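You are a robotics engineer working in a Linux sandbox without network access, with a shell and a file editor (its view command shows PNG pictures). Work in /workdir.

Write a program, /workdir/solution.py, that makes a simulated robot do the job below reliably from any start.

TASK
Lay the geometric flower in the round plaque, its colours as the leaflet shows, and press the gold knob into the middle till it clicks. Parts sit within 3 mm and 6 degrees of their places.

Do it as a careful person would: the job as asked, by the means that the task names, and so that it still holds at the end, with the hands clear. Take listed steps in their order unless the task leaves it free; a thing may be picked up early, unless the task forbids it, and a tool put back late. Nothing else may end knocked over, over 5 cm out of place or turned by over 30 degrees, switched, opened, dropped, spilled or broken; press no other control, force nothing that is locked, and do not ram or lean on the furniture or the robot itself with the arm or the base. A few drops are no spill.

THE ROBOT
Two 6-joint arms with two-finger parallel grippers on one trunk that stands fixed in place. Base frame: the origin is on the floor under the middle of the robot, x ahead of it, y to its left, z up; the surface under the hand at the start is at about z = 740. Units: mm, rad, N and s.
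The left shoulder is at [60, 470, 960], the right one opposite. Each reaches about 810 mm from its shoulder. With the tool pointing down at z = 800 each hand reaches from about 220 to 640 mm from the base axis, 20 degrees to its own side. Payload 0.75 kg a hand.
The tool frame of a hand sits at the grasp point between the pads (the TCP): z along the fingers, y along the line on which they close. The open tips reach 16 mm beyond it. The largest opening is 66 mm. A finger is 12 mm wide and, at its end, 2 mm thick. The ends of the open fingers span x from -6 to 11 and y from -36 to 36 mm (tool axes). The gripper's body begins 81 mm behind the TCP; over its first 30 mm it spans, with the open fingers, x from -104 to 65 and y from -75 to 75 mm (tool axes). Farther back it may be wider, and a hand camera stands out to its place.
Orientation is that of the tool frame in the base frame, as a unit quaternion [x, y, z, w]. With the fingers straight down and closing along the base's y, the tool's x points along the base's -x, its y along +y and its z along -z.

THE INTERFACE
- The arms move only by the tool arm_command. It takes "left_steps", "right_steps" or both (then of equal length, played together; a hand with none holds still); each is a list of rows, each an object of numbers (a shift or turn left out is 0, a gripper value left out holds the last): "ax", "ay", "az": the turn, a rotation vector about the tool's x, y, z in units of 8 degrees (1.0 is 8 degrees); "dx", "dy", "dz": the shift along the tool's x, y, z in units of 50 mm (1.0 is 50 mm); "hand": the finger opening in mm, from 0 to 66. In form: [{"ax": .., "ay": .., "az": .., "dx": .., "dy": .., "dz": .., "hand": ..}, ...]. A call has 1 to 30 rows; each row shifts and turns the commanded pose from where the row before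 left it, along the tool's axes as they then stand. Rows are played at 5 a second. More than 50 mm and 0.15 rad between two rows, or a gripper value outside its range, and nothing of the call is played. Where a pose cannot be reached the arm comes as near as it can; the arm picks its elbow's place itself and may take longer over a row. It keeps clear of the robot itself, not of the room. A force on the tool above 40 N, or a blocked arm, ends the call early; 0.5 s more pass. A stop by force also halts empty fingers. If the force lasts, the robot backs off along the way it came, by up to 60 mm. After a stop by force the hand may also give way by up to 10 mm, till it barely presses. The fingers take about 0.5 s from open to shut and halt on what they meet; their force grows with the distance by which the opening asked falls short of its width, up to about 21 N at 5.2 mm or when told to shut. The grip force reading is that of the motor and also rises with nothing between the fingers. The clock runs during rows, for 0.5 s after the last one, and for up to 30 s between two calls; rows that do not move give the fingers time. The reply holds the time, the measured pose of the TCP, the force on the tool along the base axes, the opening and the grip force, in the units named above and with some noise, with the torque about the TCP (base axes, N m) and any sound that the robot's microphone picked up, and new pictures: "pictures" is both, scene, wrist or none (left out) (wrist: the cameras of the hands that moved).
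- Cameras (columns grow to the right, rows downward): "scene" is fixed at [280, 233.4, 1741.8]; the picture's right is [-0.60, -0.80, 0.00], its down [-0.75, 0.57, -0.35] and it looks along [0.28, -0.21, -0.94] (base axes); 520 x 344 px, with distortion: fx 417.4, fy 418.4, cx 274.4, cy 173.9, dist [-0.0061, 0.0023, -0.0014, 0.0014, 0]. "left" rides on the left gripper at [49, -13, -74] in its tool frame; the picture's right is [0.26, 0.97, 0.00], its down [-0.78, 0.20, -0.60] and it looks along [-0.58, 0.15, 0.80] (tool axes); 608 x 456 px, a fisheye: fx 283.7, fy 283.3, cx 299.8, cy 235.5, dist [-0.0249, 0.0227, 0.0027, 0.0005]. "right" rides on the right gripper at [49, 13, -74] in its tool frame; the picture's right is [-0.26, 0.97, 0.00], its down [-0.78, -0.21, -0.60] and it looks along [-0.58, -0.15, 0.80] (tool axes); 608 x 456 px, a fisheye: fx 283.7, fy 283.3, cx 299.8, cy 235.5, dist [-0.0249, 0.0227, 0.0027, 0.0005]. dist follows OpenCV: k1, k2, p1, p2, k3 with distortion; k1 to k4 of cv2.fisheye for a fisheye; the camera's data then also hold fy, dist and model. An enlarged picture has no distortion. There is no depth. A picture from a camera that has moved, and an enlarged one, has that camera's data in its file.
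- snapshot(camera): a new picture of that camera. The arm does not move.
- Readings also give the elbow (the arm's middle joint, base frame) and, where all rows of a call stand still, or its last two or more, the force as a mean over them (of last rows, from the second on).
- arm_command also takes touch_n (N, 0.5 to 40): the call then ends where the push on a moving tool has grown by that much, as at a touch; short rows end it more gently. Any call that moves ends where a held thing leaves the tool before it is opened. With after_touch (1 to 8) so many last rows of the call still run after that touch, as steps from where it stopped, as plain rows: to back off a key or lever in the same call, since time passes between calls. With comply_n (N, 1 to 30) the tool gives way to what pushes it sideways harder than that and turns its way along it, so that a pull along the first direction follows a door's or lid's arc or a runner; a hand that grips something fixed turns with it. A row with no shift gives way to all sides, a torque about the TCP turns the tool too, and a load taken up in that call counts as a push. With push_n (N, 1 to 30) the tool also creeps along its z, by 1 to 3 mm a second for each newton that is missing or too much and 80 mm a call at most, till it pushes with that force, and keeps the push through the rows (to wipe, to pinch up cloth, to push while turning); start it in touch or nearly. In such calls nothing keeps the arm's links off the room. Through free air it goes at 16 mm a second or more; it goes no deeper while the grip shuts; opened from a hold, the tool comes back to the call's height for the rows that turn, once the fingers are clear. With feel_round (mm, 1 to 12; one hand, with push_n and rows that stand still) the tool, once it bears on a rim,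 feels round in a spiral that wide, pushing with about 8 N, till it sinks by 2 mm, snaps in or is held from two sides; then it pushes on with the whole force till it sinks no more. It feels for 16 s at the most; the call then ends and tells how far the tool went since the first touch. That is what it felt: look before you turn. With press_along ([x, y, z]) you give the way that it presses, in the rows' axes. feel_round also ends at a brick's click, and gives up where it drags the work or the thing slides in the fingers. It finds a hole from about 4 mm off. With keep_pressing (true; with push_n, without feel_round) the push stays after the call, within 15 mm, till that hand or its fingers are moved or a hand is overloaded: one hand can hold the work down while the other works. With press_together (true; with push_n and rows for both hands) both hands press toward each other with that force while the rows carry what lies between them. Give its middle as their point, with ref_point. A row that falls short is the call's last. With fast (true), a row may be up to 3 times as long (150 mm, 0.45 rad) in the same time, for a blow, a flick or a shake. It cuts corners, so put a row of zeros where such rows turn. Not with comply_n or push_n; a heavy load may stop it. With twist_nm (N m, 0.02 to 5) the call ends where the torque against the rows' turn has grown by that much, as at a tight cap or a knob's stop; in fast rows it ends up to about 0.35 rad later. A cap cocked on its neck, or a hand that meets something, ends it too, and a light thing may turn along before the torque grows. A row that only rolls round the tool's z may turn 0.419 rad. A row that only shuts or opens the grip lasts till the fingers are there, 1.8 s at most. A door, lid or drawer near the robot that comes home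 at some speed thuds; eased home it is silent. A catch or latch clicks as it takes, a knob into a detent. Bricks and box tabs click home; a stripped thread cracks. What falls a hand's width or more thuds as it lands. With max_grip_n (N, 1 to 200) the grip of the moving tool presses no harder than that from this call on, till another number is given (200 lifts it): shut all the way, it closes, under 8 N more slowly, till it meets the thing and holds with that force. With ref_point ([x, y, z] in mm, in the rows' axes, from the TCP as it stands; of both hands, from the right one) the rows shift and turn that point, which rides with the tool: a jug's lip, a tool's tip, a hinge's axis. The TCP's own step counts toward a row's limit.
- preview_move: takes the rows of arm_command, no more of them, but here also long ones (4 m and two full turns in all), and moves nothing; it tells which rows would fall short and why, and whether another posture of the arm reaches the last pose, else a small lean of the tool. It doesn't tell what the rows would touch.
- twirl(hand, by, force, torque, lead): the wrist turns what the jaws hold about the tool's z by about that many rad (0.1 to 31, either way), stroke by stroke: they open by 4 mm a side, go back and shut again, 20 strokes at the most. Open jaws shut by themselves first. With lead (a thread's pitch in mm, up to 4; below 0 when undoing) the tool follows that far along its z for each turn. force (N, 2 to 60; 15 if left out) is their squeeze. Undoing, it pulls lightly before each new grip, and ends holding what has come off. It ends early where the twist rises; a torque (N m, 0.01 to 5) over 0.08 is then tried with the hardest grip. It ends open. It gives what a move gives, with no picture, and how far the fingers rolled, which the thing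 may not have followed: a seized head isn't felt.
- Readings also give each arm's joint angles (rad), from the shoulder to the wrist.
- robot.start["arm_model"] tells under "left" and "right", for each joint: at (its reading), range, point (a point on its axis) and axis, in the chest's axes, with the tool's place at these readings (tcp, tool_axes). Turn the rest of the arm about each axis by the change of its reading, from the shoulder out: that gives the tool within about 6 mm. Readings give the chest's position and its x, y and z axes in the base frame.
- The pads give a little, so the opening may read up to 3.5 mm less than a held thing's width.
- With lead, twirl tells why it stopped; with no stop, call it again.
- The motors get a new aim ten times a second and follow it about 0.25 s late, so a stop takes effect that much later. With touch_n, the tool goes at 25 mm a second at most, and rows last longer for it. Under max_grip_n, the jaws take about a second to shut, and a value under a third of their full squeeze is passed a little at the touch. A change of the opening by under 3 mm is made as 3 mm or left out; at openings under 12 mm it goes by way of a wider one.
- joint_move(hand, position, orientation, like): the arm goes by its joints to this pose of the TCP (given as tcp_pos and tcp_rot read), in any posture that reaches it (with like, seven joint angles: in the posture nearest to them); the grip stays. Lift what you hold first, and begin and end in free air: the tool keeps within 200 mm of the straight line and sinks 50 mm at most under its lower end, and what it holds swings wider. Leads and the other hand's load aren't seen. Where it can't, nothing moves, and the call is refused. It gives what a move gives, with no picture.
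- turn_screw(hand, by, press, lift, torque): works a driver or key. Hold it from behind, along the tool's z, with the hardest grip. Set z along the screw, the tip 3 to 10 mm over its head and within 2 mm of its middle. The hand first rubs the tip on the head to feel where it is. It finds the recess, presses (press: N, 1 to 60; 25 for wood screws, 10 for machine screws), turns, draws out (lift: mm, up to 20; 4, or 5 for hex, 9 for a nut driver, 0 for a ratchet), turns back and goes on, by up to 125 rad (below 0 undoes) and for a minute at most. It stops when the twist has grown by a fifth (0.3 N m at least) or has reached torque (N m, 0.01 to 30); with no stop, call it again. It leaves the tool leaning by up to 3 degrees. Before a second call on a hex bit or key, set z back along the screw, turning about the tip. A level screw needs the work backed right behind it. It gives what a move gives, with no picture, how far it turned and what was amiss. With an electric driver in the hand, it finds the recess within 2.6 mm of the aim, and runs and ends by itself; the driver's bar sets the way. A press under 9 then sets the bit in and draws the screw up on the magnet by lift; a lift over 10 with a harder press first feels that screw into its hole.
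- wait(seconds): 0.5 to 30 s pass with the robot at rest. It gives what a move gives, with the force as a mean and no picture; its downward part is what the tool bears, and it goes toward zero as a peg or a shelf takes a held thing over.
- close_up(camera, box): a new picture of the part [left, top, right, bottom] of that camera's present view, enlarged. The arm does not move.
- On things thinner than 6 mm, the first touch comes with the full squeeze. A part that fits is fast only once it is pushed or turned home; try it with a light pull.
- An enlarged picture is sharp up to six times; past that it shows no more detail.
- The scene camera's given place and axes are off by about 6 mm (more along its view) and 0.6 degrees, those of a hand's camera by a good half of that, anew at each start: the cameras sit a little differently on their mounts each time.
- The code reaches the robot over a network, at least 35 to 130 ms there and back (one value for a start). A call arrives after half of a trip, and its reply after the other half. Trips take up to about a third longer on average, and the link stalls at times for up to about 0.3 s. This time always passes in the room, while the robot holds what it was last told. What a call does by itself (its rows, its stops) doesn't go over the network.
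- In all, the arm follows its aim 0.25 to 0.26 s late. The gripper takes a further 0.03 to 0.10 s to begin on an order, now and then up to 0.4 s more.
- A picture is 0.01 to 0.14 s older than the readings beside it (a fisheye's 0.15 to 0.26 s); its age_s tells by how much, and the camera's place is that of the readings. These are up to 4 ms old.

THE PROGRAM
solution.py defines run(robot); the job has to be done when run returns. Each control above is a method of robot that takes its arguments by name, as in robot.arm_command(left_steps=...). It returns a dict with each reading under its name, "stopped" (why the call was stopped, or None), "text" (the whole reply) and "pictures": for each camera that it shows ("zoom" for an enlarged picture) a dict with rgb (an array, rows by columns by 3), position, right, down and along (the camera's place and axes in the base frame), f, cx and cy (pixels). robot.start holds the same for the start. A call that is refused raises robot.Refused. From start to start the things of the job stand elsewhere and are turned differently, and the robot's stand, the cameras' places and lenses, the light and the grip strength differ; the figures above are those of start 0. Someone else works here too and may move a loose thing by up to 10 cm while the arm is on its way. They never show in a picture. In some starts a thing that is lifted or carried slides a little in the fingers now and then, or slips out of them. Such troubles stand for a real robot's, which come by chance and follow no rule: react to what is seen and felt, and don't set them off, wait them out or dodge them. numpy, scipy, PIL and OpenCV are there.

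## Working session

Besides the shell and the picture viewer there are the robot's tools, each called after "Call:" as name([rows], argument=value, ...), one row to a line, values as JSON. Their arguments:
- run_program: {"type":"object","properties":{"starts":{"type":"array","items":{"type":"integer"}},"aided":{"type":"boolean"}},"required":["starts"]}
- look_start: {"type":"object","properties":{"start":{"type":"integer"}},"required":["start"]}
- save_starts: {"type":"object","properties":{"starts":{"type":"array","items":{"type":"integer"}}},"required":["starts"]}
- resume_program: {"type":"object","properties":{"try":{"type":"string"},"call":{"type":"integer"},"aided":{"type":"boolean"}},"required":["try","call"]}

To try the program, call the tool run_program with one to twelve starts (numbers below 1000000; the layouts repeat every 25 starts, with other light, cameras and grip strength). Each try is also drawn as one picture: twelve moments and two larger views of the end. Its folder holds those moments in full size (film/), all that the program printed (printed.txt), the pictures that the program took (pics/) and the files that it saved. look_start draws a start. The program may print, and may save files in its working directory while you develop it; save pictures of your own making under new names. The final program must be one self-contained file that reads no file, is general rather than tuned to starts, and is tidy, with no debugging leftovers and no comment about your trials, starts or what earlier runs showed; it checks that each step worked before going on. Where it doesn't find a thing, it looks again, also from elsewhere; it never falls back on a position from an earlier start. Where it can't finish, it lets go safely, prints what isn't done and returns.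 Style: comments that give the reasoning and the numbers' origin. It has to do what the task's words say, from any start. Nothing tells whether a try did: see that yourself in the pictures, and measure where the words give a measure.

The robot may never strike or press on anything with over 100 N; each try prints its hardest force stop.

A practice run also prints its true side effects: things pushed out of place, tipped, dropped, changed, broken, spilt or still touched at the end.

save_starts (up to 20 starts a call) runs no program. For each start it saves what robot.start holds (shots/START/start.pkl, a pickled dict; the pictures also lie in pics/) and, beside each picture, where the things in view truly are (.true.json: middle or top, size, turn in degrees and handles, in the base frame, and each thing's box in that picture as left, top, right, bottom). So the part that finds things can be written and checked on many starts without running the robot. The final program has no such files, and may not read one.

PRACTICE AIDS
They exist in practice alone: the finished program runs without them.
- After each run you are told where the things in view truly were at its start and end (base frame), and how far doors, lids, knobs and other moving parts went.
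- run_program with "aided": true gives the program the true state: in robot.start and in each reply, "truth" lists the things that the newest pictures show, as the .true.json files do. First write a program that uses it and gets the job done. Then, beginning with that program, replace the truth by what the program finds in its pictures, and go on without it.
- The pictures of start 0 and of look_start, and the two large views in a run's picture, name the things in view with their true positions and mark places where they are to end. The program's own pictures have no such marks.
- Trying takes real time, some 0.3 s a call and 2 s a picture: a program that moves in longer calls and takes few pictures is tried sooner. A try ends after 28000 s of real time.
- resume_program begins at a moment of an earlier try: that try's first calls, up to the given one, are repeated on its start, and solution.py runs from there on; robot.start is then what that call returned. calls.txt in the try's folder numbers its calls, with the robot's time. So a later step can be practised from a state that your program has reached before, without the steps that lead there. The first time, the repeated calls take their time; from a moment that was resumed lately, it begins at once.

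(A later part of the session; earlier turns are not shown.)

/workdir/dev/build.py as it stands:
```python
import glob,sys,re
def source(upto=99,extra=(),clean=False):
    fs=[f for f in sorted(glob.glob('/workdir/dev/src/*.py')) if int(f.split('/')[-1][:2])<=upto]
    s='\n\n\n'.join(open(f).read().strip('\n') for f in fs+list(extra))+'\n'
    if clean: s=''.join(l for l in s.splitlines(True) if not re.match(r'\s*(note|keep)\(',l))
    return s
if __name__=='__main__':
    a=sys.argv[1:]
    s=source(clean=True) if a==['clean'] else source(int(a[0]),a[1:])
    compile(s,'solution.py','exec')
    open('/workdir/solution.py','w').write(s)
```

```bash
cd /workdir; sed -n 595,760p runs/075_start176/notes.txt | grep -v "seated .* petal" | cut -c1-200; ls runs/075_start176/pics | awk -F_ '$1>=685 && $1<=740' | grep png | tr '\n' ' '
```

```text
678 UNSURE set()
678 DRAW [363.4, -6.6, 762.0] 31.7 goal [363.5, -5.0, 762.0] 30.4
681 find gold knob [645.8, 254.0, 743.6] [-1.4, -0.3, 0.1] 0.9
681 PLAN gold knob pocket 12 direct True lengthwise False [0.0, -0.28] cost 0.2 opening 44.0
684 find gold knob [646.2, 255.1, 742.9] [-0.4, -1.8, -0.1] 0.85
686 pick err [-0.6, 1.1, -2.0]
688 width 26.6
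690 held [7.1, 0.9, 25.2] [-1.4, 0.9, -0.3] [-0.3, -0.1, 0.7] 0.78
690 INJECT rim gold knob [365.8, 136.3, 756.0] 4.9 0.17
695 TROUBLE injected rim 
699 RESET left [-2.1, -0.9, -7.5]
700 reset left [-2.1, -0.9, -7.3]
702 scene plaque 603 [363.2, -6.2, 763.7] [0.2, -0.0, 31.7]
706 UNSURE set()
706 DRAW [363.4, -6.6, 762.0] 31.7 goal [363.5, -5.0, 762.0] 30.4
709 find gold knob [386.6, 133.4, 739.9] [3.2, 4.7, 0.2] 0.33
709 find gold knob [387.9, 132.8, 739.3] [0.7, -1.6, -0.0] 0.32
711 find gold knob [388.0, 132.8, 732.9] [3.4, 0.8, -0.2] 0.36
711 find gold knob [388.2, 133.1, 732.9] [4.5, 0.4, -0.1] 0.32
711 ASKEW gold knob [389.4, 131.8, 755.0] 71.6 19.3
715 feel 4.4 [0.6, -0.7, 2.1]
716 feel 4.0 [1.0, 0.4, 1.7]
717 feel 3.4 [0.4, 0.2, 1.6]
718 feel 4.1 [1.3, -1.5, 0.9]
720 width 19.8
721 LAY FLAT [380.0, 270.0, 748.0] 0.75 [-137.0, -0.0, 148.0] -21.3
724 feel 3.9 [-2.8, 0.9, 1.6]
725 feel 3.7 [-3.3, 0.5, 1.3]
726 feel 4.4 [-1.5, 0.5, 1.8]
727 feel 3.4 [-3.5, 0.4, 2.1]
728 feel 3.3 [-3.2, 0.2, 1.7]
729 feel 1.4 [-6.1, 2.8, 10.6]
736 RESET left [-0.7, -1.0, -6.1]
737 reset left [-0.9, -0.6, -5.0]
739 scene plaque 604 [363.2, -6.2, 763.6] [0.2, 0.0, 31.7]
743 UNSURE set()
743 DRAW [363.4, -6.6, 762.0] 31.7 goal [363.5, -5.0, 762.0] 30.4
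746 find gold knob [384.9, 280.9, 740.5] [-4.0, -6.8, 0.2] 0.7
746 find gold knob [384.7, 281.1, 740.4] [-3.1, -5.9, 0.2] 0.72
746 PLAN gold knob pocket 12 direct True lengthwise False [0.0, 0.0] cost 0.0 opening 44.0
749 find gold knob [385.5, 281.6, 737.6] [-1.3, 2.8, 0.2] 0.83
751 pick err [0.3, -0.9, 0.9]
753 width 26.6
756 held [3.1, 1.1, 25.1] [-0.3, 1.1, 1.3] [0.0, 1.2, -0.0] 0.84
757 plaque 0 296 [-0.7, -0.3, 0.6] [-0.1, -0.1, 0.0]
757 hover [0.4, 2.0, 22.4] [0.3, -6.5, -0.4]
759 held [1.2, 1.5, 26.9] [1.9, 0.5, -1.8] [0.3, -3.4, 0.3] 0.83
760 plaque 0 272 [0.0, -0.1, 0.5] [-0.1, -0.1, -0.0]
760 hover [5.9, 2.5, -0.8] [0.3, -11.8, 0.3]
761 hover [2.3, 0.1, 2.5] [0.0, -8.5, -0.0]
762 dip   [4.6, -0.6, 0.8] [-0.3, -9.1, -0.1] [-0.5, 0.7, 1.4]
763 dip   [3.8, -0.0, -3.1] [-0.0, -8.7, -0.2] [-2.7, 2.8, -0.2]
764 ahead [-0.0, 0.6, -4.6] [-0.1, -8.4, -0.1] [5.6, -7.7, -1.2]
765 half  [-1.1, -1.5, -4.1] [-1.1, -1.6, -3.1] [-0.3, -4.2, -0.4] [-3.2, 6.9, 7.5]
766 level [-0.6, -1.7, -4.5] [0.0, -0.1, -0.3] [-3.8, 6.1, 8.1]
771 plaque 0 341 [-0.4, 1.0, 0.7] [-0.1, 0.0, -0.0]
771 askew True
771 TROUBLE a gold knob does not lie in its pocket 
773 RESET left [-3.9, -0.6, -6.3]
774 reset left [-3.6, -0.6, -5.8]
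776 scene plaque 577 [363.2, -6.2, 763.6] [0.2, -0.0, 31.7]
780 UNSURE set()
780 DRAW [363.4, -6.6, 762.0] 31.7 goal [363.5, -5.0, 762.0] 30.4
783 find gold knob [359.5, -5.5, 756.9] [-4.8, 18.4, -1.1] 0.85
783 find gold knob [359.5, -5.6, 756.9] [-4.7, 18.5, -0.7] 0.85
783 PLAN gold knob pocket 12 direct True lengthwise False [0.0, -0.21] cost 2.3 opening 37.1
786 find gold knob [358.4, -4.6, 757.1] [-5.1, 18.9, -1.8] 0.83
788 pick err [-1.0, -0.1, -0.2]
790 width 26.2
793 held [5.4, -0.0, 23.2] [-1.0, -0.0, 3.1] [0.1, -0.5, -0.3] 0.85
794 plaque 0 299 [-0.3, 0.9, 0.1] [-0.1, -0.1, 0.1]
794 hover [-2.3, 0.1, 29.6] [0.1, 8.2, -0.2]
796 held [5.5, 0.1, 23.0] [-0.1, 0.1, 0.2] [0.0, -0.2, -0.0] 0.8
797 plaque 0 257 [0.0, 0.1, -0.4] [-0.0, -0.1, 0.0]
797 hover [-3.2, -0.1, 4.3] [-0.1, 8.4, -0.1]
798 dip   [-3.7, 0.3, -2.8] [0.1, 8.7, -0.1] [-2.7, -3.7, 1.6]
799 ahead [0.9, -1.0, -3.5] [-0.1, 8.4, -0.3] [-5.9, -8.2, 4.2]
800 half  [1.9, 0.0, -5.2] [1.9, 0.1, -4.2] [0.0, 4.1, -0.1] [2.5, 5.7, 0.2]
801 level [1.8, -0.1, -3.7] [0.0, -0.2, -0.4] [3.6, 6.0, 0.2]
806 plaque 0 300 [-0.1, -0.3, 0.2] [0.1, 0.0, -0.0]
806 askew False
806 seated gold knob [1.4, 5.5, -2.6] 0.0 1.0 aside 3.8
806 TROUBLE a gold knob does not lie in its pocket 
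808 RESET right [-2.4, -0.2, -5.8]
809 reset right [-2.4, -0.2, -5.7]
811 scene plaque 579 [363.2, -6.2, 763.7] [0.2, -0.0, 31.7]
815 UNSURE set()
815 DRAW [363.3, -6.6, 762.0] 31.7 goal [363.5, -5.0, 762.0] 30.4
818 find gold knob [365.9, -10.5, 771.0] [-5.1, -28.9, 1.5] 0.68
818 find gold knob [365.9, -10.5, 771.1] [-5.4, -29.1, 2.5] 0.68
820 find gold knob [365.3, -0.6, 769.2] [7.4, -24.3, -2.5] 0.72
820 find gold knob [365.3, -0.6, 769.2] [7.4, -24.3, -2.5] 0.72
820 find gold knob [399.4, 12.0, 762.1] [2.1, -11.0, -0.0] 0.34
820 find gold knob [366.5, -55.3, 752.7] [-15.5, -8.6, 0.9] 0.42
820 ASKEW gold knob [363.7, -5.2, 770.0] 45.0 26.2
824 feel 3.8 [0.4, 1.9, 0.6]
825 feel 3.2 [0.8, 0.3, 1.2]
826 feel 4.4 [-1.2, -0.7, 1.3]
827 feel 0.5 [0.6, 0.0, 6.5]
830 width 0.0
830 TROUBLE a gold knob did not come between the fingers 
833 RESET right [-2.6, 0.7, -6.2]
834 reset right [-2.5, 0.7, -6.0]
836 scene plaque 575 [363.2, -6.3, 763.6] [0.2, -0.0, 31.7]
694_right.png 696_right.png 699_right.png 707_zoom.png 708_right.png 711_zoom.png 712_right.png 721_right.png 725_scene.png 726_zoom.png 727_scene.png 728_zoom.png 729_zoom.png 730_zoom.png 733_left.png 736_left.png 
```

```bash
cd /workdir/dev/src; cat 70_job.py; cat ../mont.py
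```

```text
# ---------------------------------------------------------------- What is known of the table

# At this height of the fingertips, a held part passes 13 mm over one that lies loose on the plaque.
CARRY_Z = PLAQUE_Z + 38
# A hand can grasp up to 735 mm from its shoulder, and the view from above is some 15 mm off.
# What shows beyond that is print on the leaflet.
GRASP_REACH = 750


def raised(pose, z):
    """A tool pose moved straight up or down so that its fingertips are at this height."""
    return pose.shifted(EZ * (z - pose(FINGERTIP)[2]))


class Table:
    """The arms, the cameras, and what is known of the things on the table."""

    def __init__(self, robot):
        self.link = Link(robot)
        self.arms = self.left, self.right = Arm(self.link, "left"), Arm(self.link, "right")
        self.scene = SceneCamera(self.link)
        self.parked = {}  # arm: which of its parking poses it is in
        self.plaque = self.home = self.goal = None  # where the plaque is, was found, and is worked on
        self.pattern = []  # the kind of part that belongs in each pocket
        self.seated = set()  # the pockets in which the right part has been seen
        self.unsure = set()  # the pockets that a hand's camera has yet to look at
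        self.clicks_before_knob = math.inf
        self.loose, self.wood = [], np.zeros((0, 2))
        self.missed, self.botched = [], []  # places from which a part could not be taken, and grasps that failed
        self.draws, self.drawn = 0, 0  # how often the plaque was to be drawn in, and was
        self.stale = True  # whether things may have moved since the last look from above

    @property
    def clicked(self):
        """Whether a click was heard since the knob came to its hole."""
        return self.link.clicks > self.clicks_before_knob

    def pocket(self, index):
        return self.plaque @ POCKETS[index][1]

    def open_pockets(self, kind):
        return [k for k, wanted in enumerate(self.pattern) if wanted is kind and k not in self.seated]

    def is_laid(self, pose):
        return any(apart(pose.p, self.pocket(k).p) < SAME_PLACE / 2 for k in self.seated)

    def known_parts(self):
        return self.loose + [(self.pattern[k].sunk, self.pocket(k)) for k in self.seated]

    def support(self, point):
        """Height of what a loose part lies on, to within 6 mm."""
        return PLAQUE_Z - 2 if apart(point, self.plaque.p) < PLAQUE_RADIUS else BOARD_Z

    def other(self, arm):
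        return self.right if arm is self.left else self.left

    def nearest_arm(self, point):
        return min(self.arms, key=lambda arm: apart(point, arm.shoulder))

    def distance(self, point):
        return apart(point, self.nearest_arm(point).shoulder)

    def lift(self, arm):
        if arm.pose(FINGERTIP)[2] < CARRY_Z - 4:
            arm.steer(raised(arm.pose, CARRY_Z), step=12)

    def let_go(self, arm):
        """Take the load off the arm, so that it doesn't spring aside, open a little, and rise."""
        if arm.pose(FINGERTIP)[2] < CARRY_Z - 4:
            arm.steer(arm.pose, force=NO_FORCE)
        if arm.width > 5:
            arm.set_grip(arm.width + 7)
        arm.load = None
        self.lift(arm)

    def park(self, arm, choice=0):
        if self.parked.get(arm) == choice:
            return
        self.lift(arm)
        home = parking_poses(arm, self.scene.whole.pose.p)[choice]
        # Never lower than the start on the way: beside the table there may be furniture.
        above = home.shifted(EZ * max(0, arm.aim.p[2] - home.p[2]))
        play({arm: arm.route(arm.aim, above, 45) + [home]}, grip=66, rest=2)
        self.parked[arm] = choice
        arm.reset_aim(home)

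    def fold(self):
        for arm in self.arms:
            if arm not in self.parked:
                self.park(arm)

    def unpark(self, arm):
        """Come forward high over the table's edge, clear of the robot's stand."""
        if self.parked.pop(arm, None) is not None:
            point = np.array([380, 0.6 * arm.shoulder[1], TABLE_Z + 200])
            arm.move(Pose(tool_axes(arm.bearing(point)), point), step=45, rest=2)

    def use(self, arm):
        """Clear the way for this arm. If its aim has drifted, parking puts that right first."""
        self.park(self.other(arm))
        if arm.adrift:
            note('ADRIFT', arm.side, f2(arm.sag))
            self.park(arm)
        self.unpark(arm)
        return arm

    def travel(self, arm, pose, grip=None):
        """Over everything on the table to a point above this pose."""
        self.lift(arm)
        arm.steer(raised(pose, max(pose(FINGERTIP)[2], CARRY_Z)), step=35, grip=grip)

    def lookouts(self):
        """Pictures from high above the table by the hands' cameras, for what the scene camera misses."""
        for arm in self.arms:
            for x, y in ((340, 110), (430, 330), (330, 290)):
                self.lift(self.use(arm))
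                arm.move(arm.reaching(np.array([x, y * arm.sign, TABLE_Z + 210]), 0.0, 0.06), grip=66, rest=3)
                yield arm.look()

    def find_plaque(self):
        """The plaque and a picture of it: from above with the arms folded in several ways, else by a hand's camera."""
        yaw = self.plaque.yaw if self.plaque else 0.0
        for choice in range(4):
            for arm in self.arms:
                self.park(arm, choice)
            found = self.scene.plaque(yaw, self.seated)
            if found:
                return found
        for picture in self.lookouts():
            middle = Pose.flat(np.mean(WORK_X), picture.pose.p[1], PLAQUE_Z, yaw)
            seen = see_plaque(picture, middle, (np.ptp(WORK_X) / 2,), self.seated)
            if seen:
                picture.pose = flattened(seen) @ seen.inv() @ picture.pose
                self.fold()
                if self.scene.white is None:
                    self.scene.white = grout_white(self.scene.look(), flattened(seen))
                return flattened(seen), picture
        raise Trouble("the plaque is not in sight")

    def survey(self):
        """Fold the arms away, find the plaque and the loose parts, and check the laid ones."""
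        self.plaque, picture = self.find_plaque()
        self.wood, parts = self.scene.wood(self.plaque), self.scene.parts()
        # A folded arm may hide a pocket, so a laid part counts as gone only once a hand's camera misses it too.
        self.unsure |= {k for k in self.seated if not lies_in(picture, self.pattern[k], self.pocket(k))}
        note('UNSURE', self.unsure)
        for k in sorted(self.unsure, key=lambda k: self.pocket(k).p[1]):
            self.check_pocket(self.nearest_arm(self.pocket(k).p), k)
        self.fold()
        self.loose = []
        self.add_loose(parts, self.scene.whole.pose.p)
        self.stale = False

    def holds(self, arm, index):
        """Whether a pocket has its part. A look slantwise and across its length shows an end left on the rim."""
        kind, place = self.pattern[index], self.pocket(index)
        if kind is KNOB and self.clicked:
            return True
        bearing = arm.bearing(place.p)
        yaw = bearing + wrap(place.yaw + math.pi / 2 - bearing, math.pi)
        above = arm.short_of(place.p - 45 * level(yaw) + EZ * (CARRY_Z - PLAQUE_Z))
        self.travel(self.use(arm), arm.tips_at(above, yaw, 0.03), 66)
        picture = arm.look()
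        place = self.see_plaque(picture) @ POCKETS[index][1]
        # With one side on the hole's rim, the knob leans by 12 degrees or more.
        askew = kind.round and (place.inv() @ measure_part(picture, kind.sunk, place)[0]).tilt > 0.12
        note('askew', askew)
        return not askew and lies_in(picture, kind, place)

    def check_pocket(self, arm, index):
        if self.holds(arm, index):
            self.seated.add(index)
        else:
            self.seated.discard(index)
        self.unsure.discard(index)

    def align(self):
        """The shift that both arms' errors share is the scene camera's own, and is put right there."""
        shift = np.r_[np.mean([arm.errors[6:8] for arm in self.arms], 0), 0]
        note('ALIGN', f1(shift))
        for arm in self.arms:
            arm.errors[6:9] -= shift
        self.scene.fix, self.stale = self.scene.fix.shifted(-shift), True

    def add_loose(self, parts, eye):
        """Note parts that were spotted as if on a board. On the plaque they are 15 mm higher, so nearer to the eye."""
        for kind, pose in parts:
            view = eye - pose(EZ * kind.height / 2)
            higher = pose.shifted(view * 15 / view[2])
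            if apart(higher.p, self.plaque.p) < PLAQUE_RADIUS:
                pose = higher
            known = self.is_laid(pose) or any(apart(pose.p, other.p) < SAME_PLACE for _, other in self.loose)
            if not known and self.distance(pose.p) < GRASP_REACH:
                self.loose.append((kind, pose))

    def measure(self, picture, kind, rough):
        """A petal on the plaque may have fallen into a pocket; what then shows of it fits clearly better."""
        pose, share = measure_part(picture, kind, rough)
        if not kind.round and self.support(rough.p) > BOARD_Z:
            upper, upper_share = measure_part(picture, kind.sunk, rough.shifted(EZ * POCKET_DEPTH))
            if upper_share > share + 0.1:
                return upper @ Pose(p=-EZ * POCKET_DEPTH), upper_share
        return pose, share

    def find(self, picture, kind, rough, reach):
        """The pose of a part that lies on its bottom within reach of a rough pose, by a hand's picture; or None.

        A right fit agrees on three quarters of the edge or more, a wrong one on less than half.
        """
        xs, ys = (rough.p[k] + np.array([-reach - 40, reach + 40]) for k in (0, 1))
        spotted = [pose for other, pose, _ in spot_parts(picture, kind.colour, xs, ys, self.support(rough.p))
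                   if other is kind]
        best, most, enough = None, 0.55, 0.78 if kind.round else 0.87
        for pose in [rough] + sorted(spotted, key=lambda pose: apart(pose.p, rough.p)):
            # A fit that began far off may stop half way; a second one from there ends it.
            for _ in range(1 if kind.round else 2):
                # A part that was found where it was expected is not given up for a clearer one beside it.
                limit = SAME_PLACE if best and most > 0.7 else reach
                if most < enough and apart(pose.p, rough.p) < min(reach, limit):
                    pose, share = self.measure(picture, kind, pose)
                    note('find', kind.name, f1(pose.p), f1(eul(pose)), f2(share))
                    # A free tilt lets a wrong fit match more edge, so it has to show more, unless it was seen before.
                    share -= 0.17 * (pose.tilt > 0.06 and (rough.inv() @ pose).tilt > min(0.1, pose.tilt / 2))
                    if share > most and pose.tilt < 0.6 and not self.is_laid(pose):
                        best, most = pose, share
        keep('find', pic=picture, name=kind.name, rough=rough, best=best, share=most)
        return best

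    def see_plaque(self, picture):
        """The plaque as this hand's picture has it. Used as it is, it cancels what is left of the arm's errors."""
        plaque = see_plaque(picture, self.plaque, (0, 25), self.seated)
        if plaque is None:
            keep('noplaque', pic=picture, plaque=self.plaque, seated=list(self.seated))
            raise Trouble("the plaque is not where it was seen")
        self.plaque = flattened(plaque)
        return plaque
import sys,numpy as np
from PIL import Image
def mont(files,out,cols=3,gain=1.0,size=None):
    ims=[Image.open(f).convert('RGB') if isinstance(f,str) else Image.fromarray(f) for f in files]
    if size: ims=[i.resize((size,int(i.height*size/i.width)),Image.LANCZOS) for i in ims]
    w=max(i.width for i in ims);h=max(i.height for i in ims)
    M=Image.new('RGB',(w*min(cols,len(ims)),h*((len(ims)+cols-1)//cols)))
    for k,i in enumerate(ims): M.paste(i,(k%cols*w,k//cols*h))
    Image.fromarray(np.clip(np.array(M)*gain,0,255).astype(np.uint8)).save(out)
if __name__=='__main__': mont(sys.argv[3:],'/workdir/dev/m.png',int(sys.argv[1]),float(sys.argv[2]))
```

```bash
cd /workdir/runs/075_start176; ls pics | grep png | awk -F_ '$1+0>=670 && $1+0<=830' | sort -n | tr '\n' ' '; echo; sed -n 690,720p calls.txt | cut -c1-120
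```

```text
671_right.png 679_zoom.png 680_right.png 682_zoom.png 683_right.png 694_right.png 696_right.png 699_right.png 707_zoom.png 708_right.png 711_zoom.png 712_right.png 721_right.png 725_scene.png 726_zoom.png 727_scene.png 728_zoom.png 729_zoom.png 730_zoom.png 733_left.png 736_left.png 742_zoom.png 753_scene.png 754_zoom.png 755_scene.png 756_zoom.png 757_zoom.png 758_zoom.png 761_left.png 763_left.png 791_scene.png 792_zoom.png 793_scene.png 794_zoom.png 795_zoom.png 796_zoom.png 799_left.png 802_left.png 809_zoom.png 810_left.png 812_zoom.png 813_left.png 824_left.png 828_scene.png 829_zoom.png 830_scene.png 
690 1146.6 s close_up
691 1153.7 s arm_command
692 1155.8 s arm_command
693 1157.3 s arm_command
694 1158.8 s arm_command
695 1160.1 s arm_command
696 1161.6 s arm_command
697 1162.8 s arm_command
698 1164.7 s arm_command
699 1171.0 s arm_command
700 1171.9 s joint_move
701 1172.1 s snapshot
702 1172.5 s close_up
703 1172.7 s snapshot
704 1172.9 s close_up
705 1173.1 s close_up
706 1173.8 s close_up
707 1176.3 s arm_command
708 1178.8 s arm_command
709 1178.9 s snapshot
710 1185.0 s arm_command
711 1185.2 s snapshot
712 1193.1 s arm_command
713 1194.8 s arm_command
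714 1196.7 s arm_command
715 1198.1 s arm_command
716 1199.6 s arm_command
717 1201.1 s arm_command
718 1202.6 s arm_command
719 1205.0 s arm_command
720 1206.1 s arm_command
```

```bash
cd /workdir/runs/075_start176; ls pics | grep png | sort -n | awk -F_ '$1+0>=740 && $1+0<=900' | tr '\n' ' '; cd /workdir/dev; P=../runs/075_start176/pics; python3 mont.py 3 1.3 $P/742_zoom.png $P/761_left.png $P/763_left.png $P/802_left.png $P/809_zoom.png $P/824_left.png
```

```text
742_zoom.png 753_scene.png 754_zoom.png 755_scene.png 756_zoom.png 757_zoom.png 758_zoom.png 761_left.png 763_left.png 791_scene.png 792_zoom.png 793_scene.png 794_zoom.png 795_zoom.png 796_zoom.png 799_left.png 802_left.png 809_zoom.png 810_left.png 812_zoom.png 813_left.png 824_left.png 828_scene.png 829_zoom.png 830_scene.png 831_zoom.png 832_zoom.png 833_zoom.png 836_right.png 839_right.png 846_zoom.png 847_right.png 849_zoom.png 850_right.png 859_right.png 863_scene.png 864_zoom.png 865_scene.png 866_zoom.png 867_zoom.png 868_zoom.png 871_right.png 873_right.png 888_scene.png 889_zoom.png 890_scene.png 891_zoom.png 892_zoom.png 893_zoom.png 896_right.png 898_right.png 
```

View /workdir/dev/m.png

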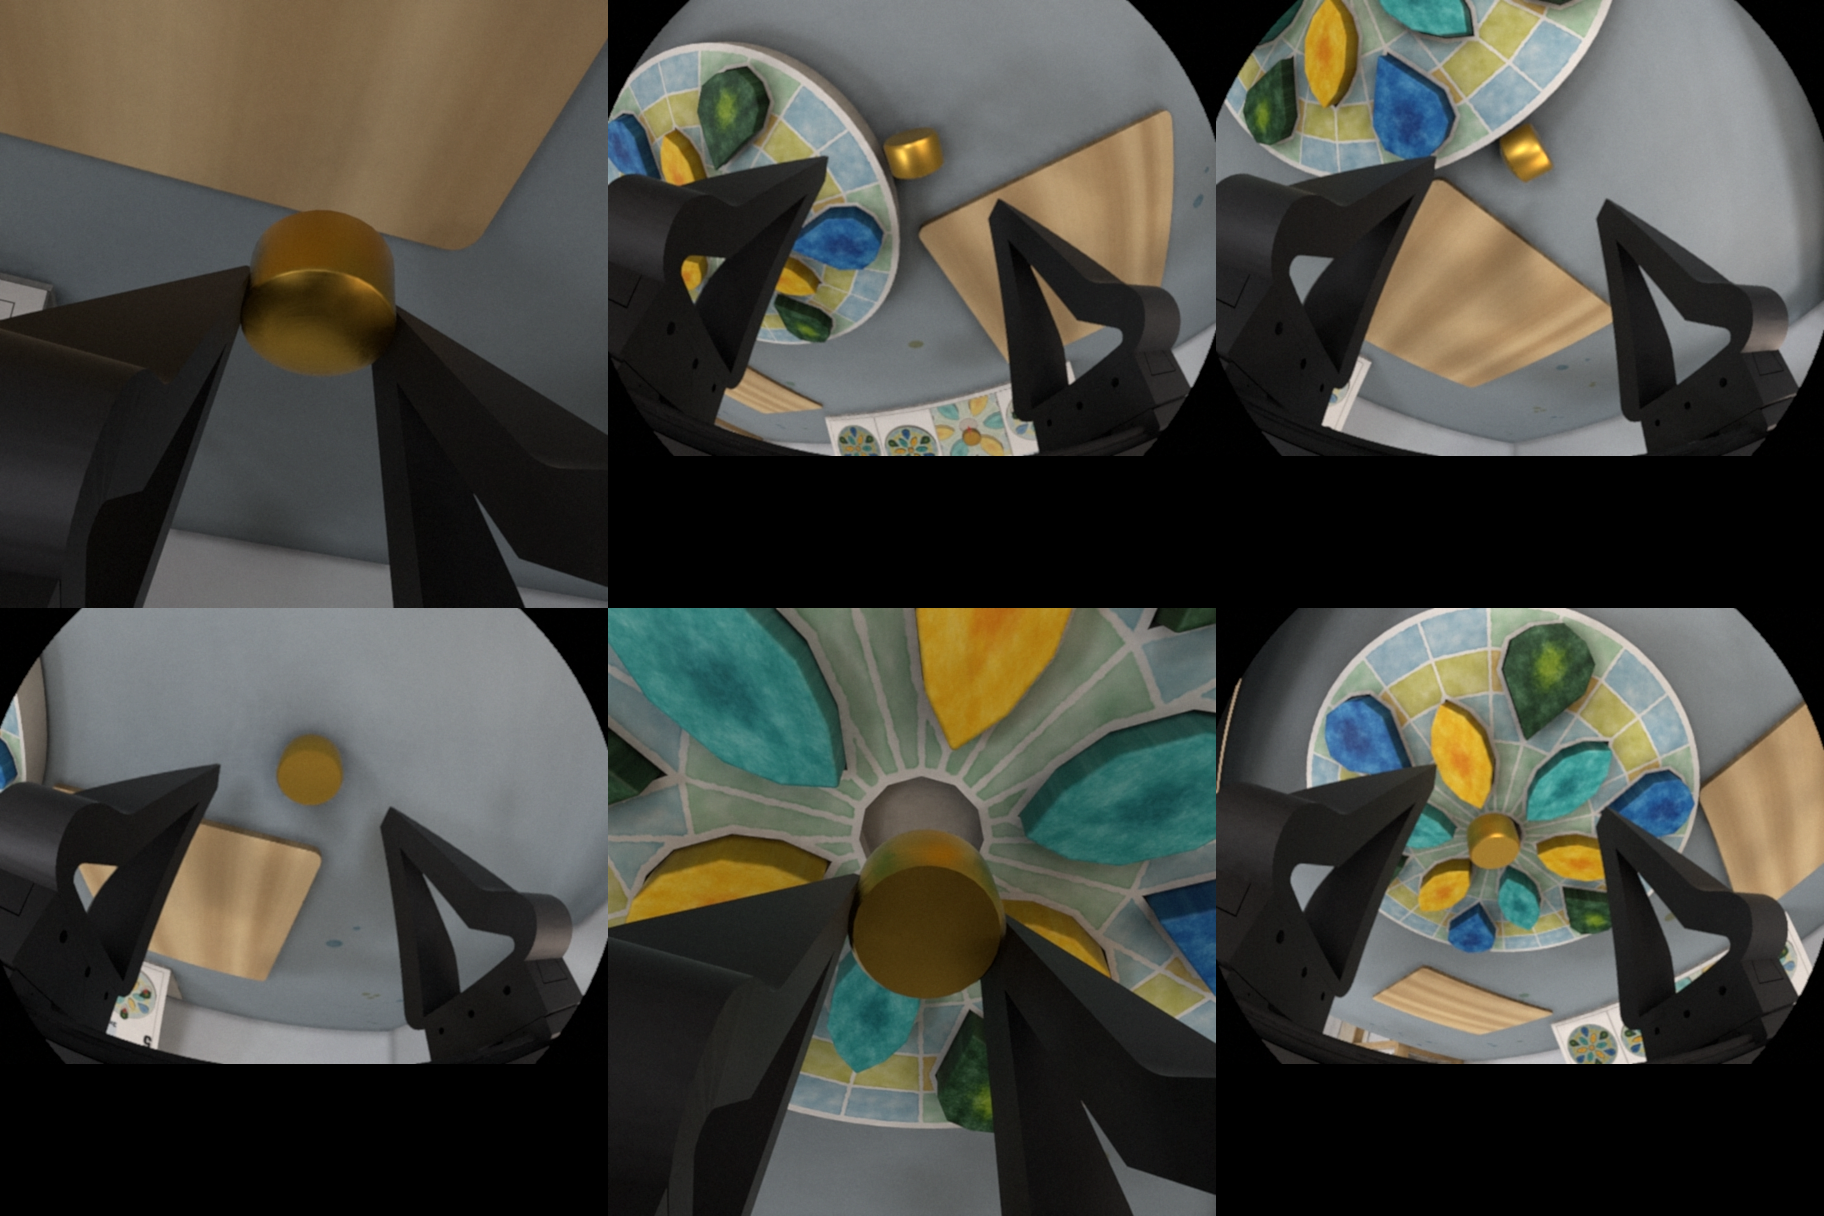

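```bash
cd /workdir; grep -l "LAY FLAT" runs/*/notes.txt | while read f; do echo $f; grep -E "ASKEW|LAY FLAT" $f | cut -c1-110; done; ls runs/*/log.pkl | wc -l; du -sh runs; cat dev/dbg.py; cat dev/S.py
```

```text
runs/022_start4/notes.txt
197 ASKEW teal petal [515.9, 150.8, 755.0] 180.0 24.0
206 LAY FLAT [380.0, 245.0, 748.0] 0.0 [180.0, 0.0, 144.9] 0.0
runs/029_start19/notes.txt
248 ASKEW teal petal [325.4, 255.7, 755.0] 146.3 18.3
257 LAY FLAT [330.0, 245.0, 748.0] 0.75 [-137.0, 0.0, 140.2] -22.7
458 ASKEW blue petal [399.1, -297.6, 755.0] 35.5 21.9
467 LAY FLAT [380.0, -295.0, 748.0] 0.75 [-137.0, 0.0, -151.3] -22.0
runs/030_start30/notes.txt
195 ASKEW yellow petal [545.9, 166.7, 755.0] 99.5 24.5
204 LAY FLAT [405.0, 370.0, 748.0] 0.75 [-137.0, 0.0, 163.9] -22.3
runs/033_start66/notes.txt
483 ASKEW green petal [571.0, -191.7, 755.0] 102.3 24.8
492 LAY FLAT [380.0, -270.0, 748.0] 0.75 [137.0, 0.0, -148.0] 21.3
runs/041_start107/notes.txt
295 ASKEW teal petal [552.6, 242.9, 755.0] 180.0 17.0
512 ASKEW blue petal [412.8, -367.9, 755.0] 166.8 33.8
521 LAY FLAT [405.0, -370.0, 748.0] 0.75 [-137.0, 0.0, -163.9] -22.3
runs/054_start133/notes.txt
485 ASKEW blue petal [463.6, -407.9, 755.0] 92.1 19.4
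495 LAY FLAT [405.0, -395.0, 748.0] 0.75 [-137.0, 0.0, -167.8] -22.6
runs/065_start158/notes.txt
402 ASKEW teal petal [530.3, 129.7, 755.0] 176.2 17.2
412 LAY FLAT [405.0, 270.0, 748.0] 0.75 [-137.0, 0.0, 149.9] -20.2
runs/075_start176/notes.txt
711 ASKEW gold knob [389.4, 131.8, 755.0] 71.6 19.3
721 LAY FLAT [380.0, 270.0, 748.0] 0.75 [-137.0, -0.0, 148.0] -21.3
820 ASKEW gold knob [363.7, -5.2, 770.0] 45.0 26.2
845 ASKEW gold knob [363.4, -5.9, 770.0] 45.0 26.9
885 ASKEW gold knob [363.9, -5.4, 770.0] 33.7 26.9
895 LAY FLAT [355.0, -270.0, 748.0] 0.0 [-180.0, 0.0, -145.8] 0.0
183
27G	runs
import pickle
LOG = []; NOTES = []; SPY = []
BUDGET = 1400
class Budget(BaseException): pass
def note(*a): NOTES.append(f'{SPY[0].n if SPY else 0} ' + ' '.join(map(str, a)))
class Spy:
    def __init__(s, robot):
        SPY[:] = [s]; s.r = robot; s.start = robot.start; s.Refused = robot.Refused; s.n = 0; s.t = 0; s.truth = robot.start.get('truth')
    def __getattr__(s, name):
        f = getattr(s.r, name)
        def g(**kw):
            if s.n > BUDGET: raise Budget()
            r = f(**kw); s.n += 1; s.t = r.get('time_s', s.t)
            if s.n == 1: note('KEYS', [k for k in r if not k.startswith(('left', 'right'))])
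            if r.get('truth'): s.truth = r['truth']
            if r.get('stopped'): print('   STOPPED', s.n, r['stopped'][:70]); note('STOPPED', r['stopped'])
            odd = [l for l in r['text'].split('\n') if not l.startswith(('left_', 'right_', 'time_s', 'chest', 'left joints', 'right joints', 'stopped', 'taken', 'stops so far', 'force stops so far')) and 'it has an f' not in l and l.strip()]
            if odd and name != 'preview_move': note('TEXT', odd, [k for k in r if not k.startswith(('left', 'right'))])
            return r
        return g
def f1(v): return np.round(np.asarray(v, float), 1).tolist()
def f2(v): return np.round(np.asarray(v, float), 2).tolist()
def eul(P): return np.degrees(Rotation.from_matrix(P.R).as_euler('xyz'))
def plain(v):
    if isinstance(v, Pose): return ('Pose', v.R, v.p)
    if isinstance(v, Picture): return ('Picture', {k: plain(x) for k, x in v.__dict__.items() if k in ('rgb','pose','focal','middle','fisheye','dist','read','tool','white')})
    if isinstance(v, (list, tuple)): return [plain(x) for x in v]
    if isinstance(v, dict): return {k: plain(x) for k, x in v.items()}
    return v
def keep(tag, **kw): LOG.append(dict(tag=tag, n=SPY[0].n if SPY else 0, **plain(kw)))
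def dump(): pickle.dump(LOG, open('log.pkl', 'wb')); open('notes.txt', 'w').write('\n'.join(NOTES) + '\n')
_run = run
def run(robot):
    try: _run(Spy(robot))
    finally: print('calls', SPY[0].n, 't', SPY[0].t); dump()
import build as _b, pickle, json, time, glob, sys
from PIL import Image
from mont import mont
_s=_b.source(); open('/workdir/dev/_all.py','w').write(_s)
exec(compile(_s,'/workdir/dev/_all.py','exec'))
def note(*a): pass
def keep(*a,**k): pass
def f1(v): return np.round(np.asarray(v, float), 1).tolist()
def f2(v): return np.round(np.asarray(v, float), 2).tolist()
np.set_printoptions(precision=2,suppress=True,linewidth=200)
def eul(P): return np.degrees(Rotation.from_matrix(P.R).as_euler('xyz'))
def unplain(v):
    if isinstance(v,tuple) and len(v) and isinstance(v[0],str) and v[0]=='Pose': return Pose(v[1],v[2])
    if isinstance(v,tuple) and len(v) and isinstance(v[0],str) and v[0]=='Picture':
        p=Picture.__new__(Picture); p.__dict__.update({k:unplain(x) for k,x in v[1].items()}); return p
    if isinstance(v,list): return [unplain(x) for x in v]
    if isinstance(v,dict): return {k:unplain(x) for k,x in v.items()}
    return v
def load(run): return unplain(pickle.load(open(f'/workdir/runs/{run}/log.pkl','rb')))
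def truth_of(n):
    out={}
    for c in ('scene','left','right'):
        t=json.load(open(f'/workdir/shots/{n}/pics/000_{c}.true.json')); t=t['things'] if isinstance(t,dict) else t
        for x in t: out[(x['name'],tuple(x['centre']))]=x
    return list(out.values())
def overlay(pic,kind,pose,im=None,col=(255,0,255),up=1):
    im=(pic.rgb.copy() if up==1 else cv2.resize(pic.rgb,None,fx=up,fy=up,interpolation=cv2.INTER_CUBIC)) if im is None else im
    c=kind.silhouette(pose.inv().p); pts=np.vstack([np.linspace(a,b,5) for a,b in zip(c,np.roll(c,-1,0))])
    uv=(pic.pixels(pose(pts))+.5)*up-.5; cv2.polylines(im,[np.int32(uv*16)],True,col,1,cv2.LINE_AA,4); return im
KN={k.name:k for k in KINDS}
def pic_file(path, white=None):
    d=json.load(open(path[:-4]+'.json')); d['rgb']=np.array(Image.open(path).convert('RGB')); return Picture(d,white)
```

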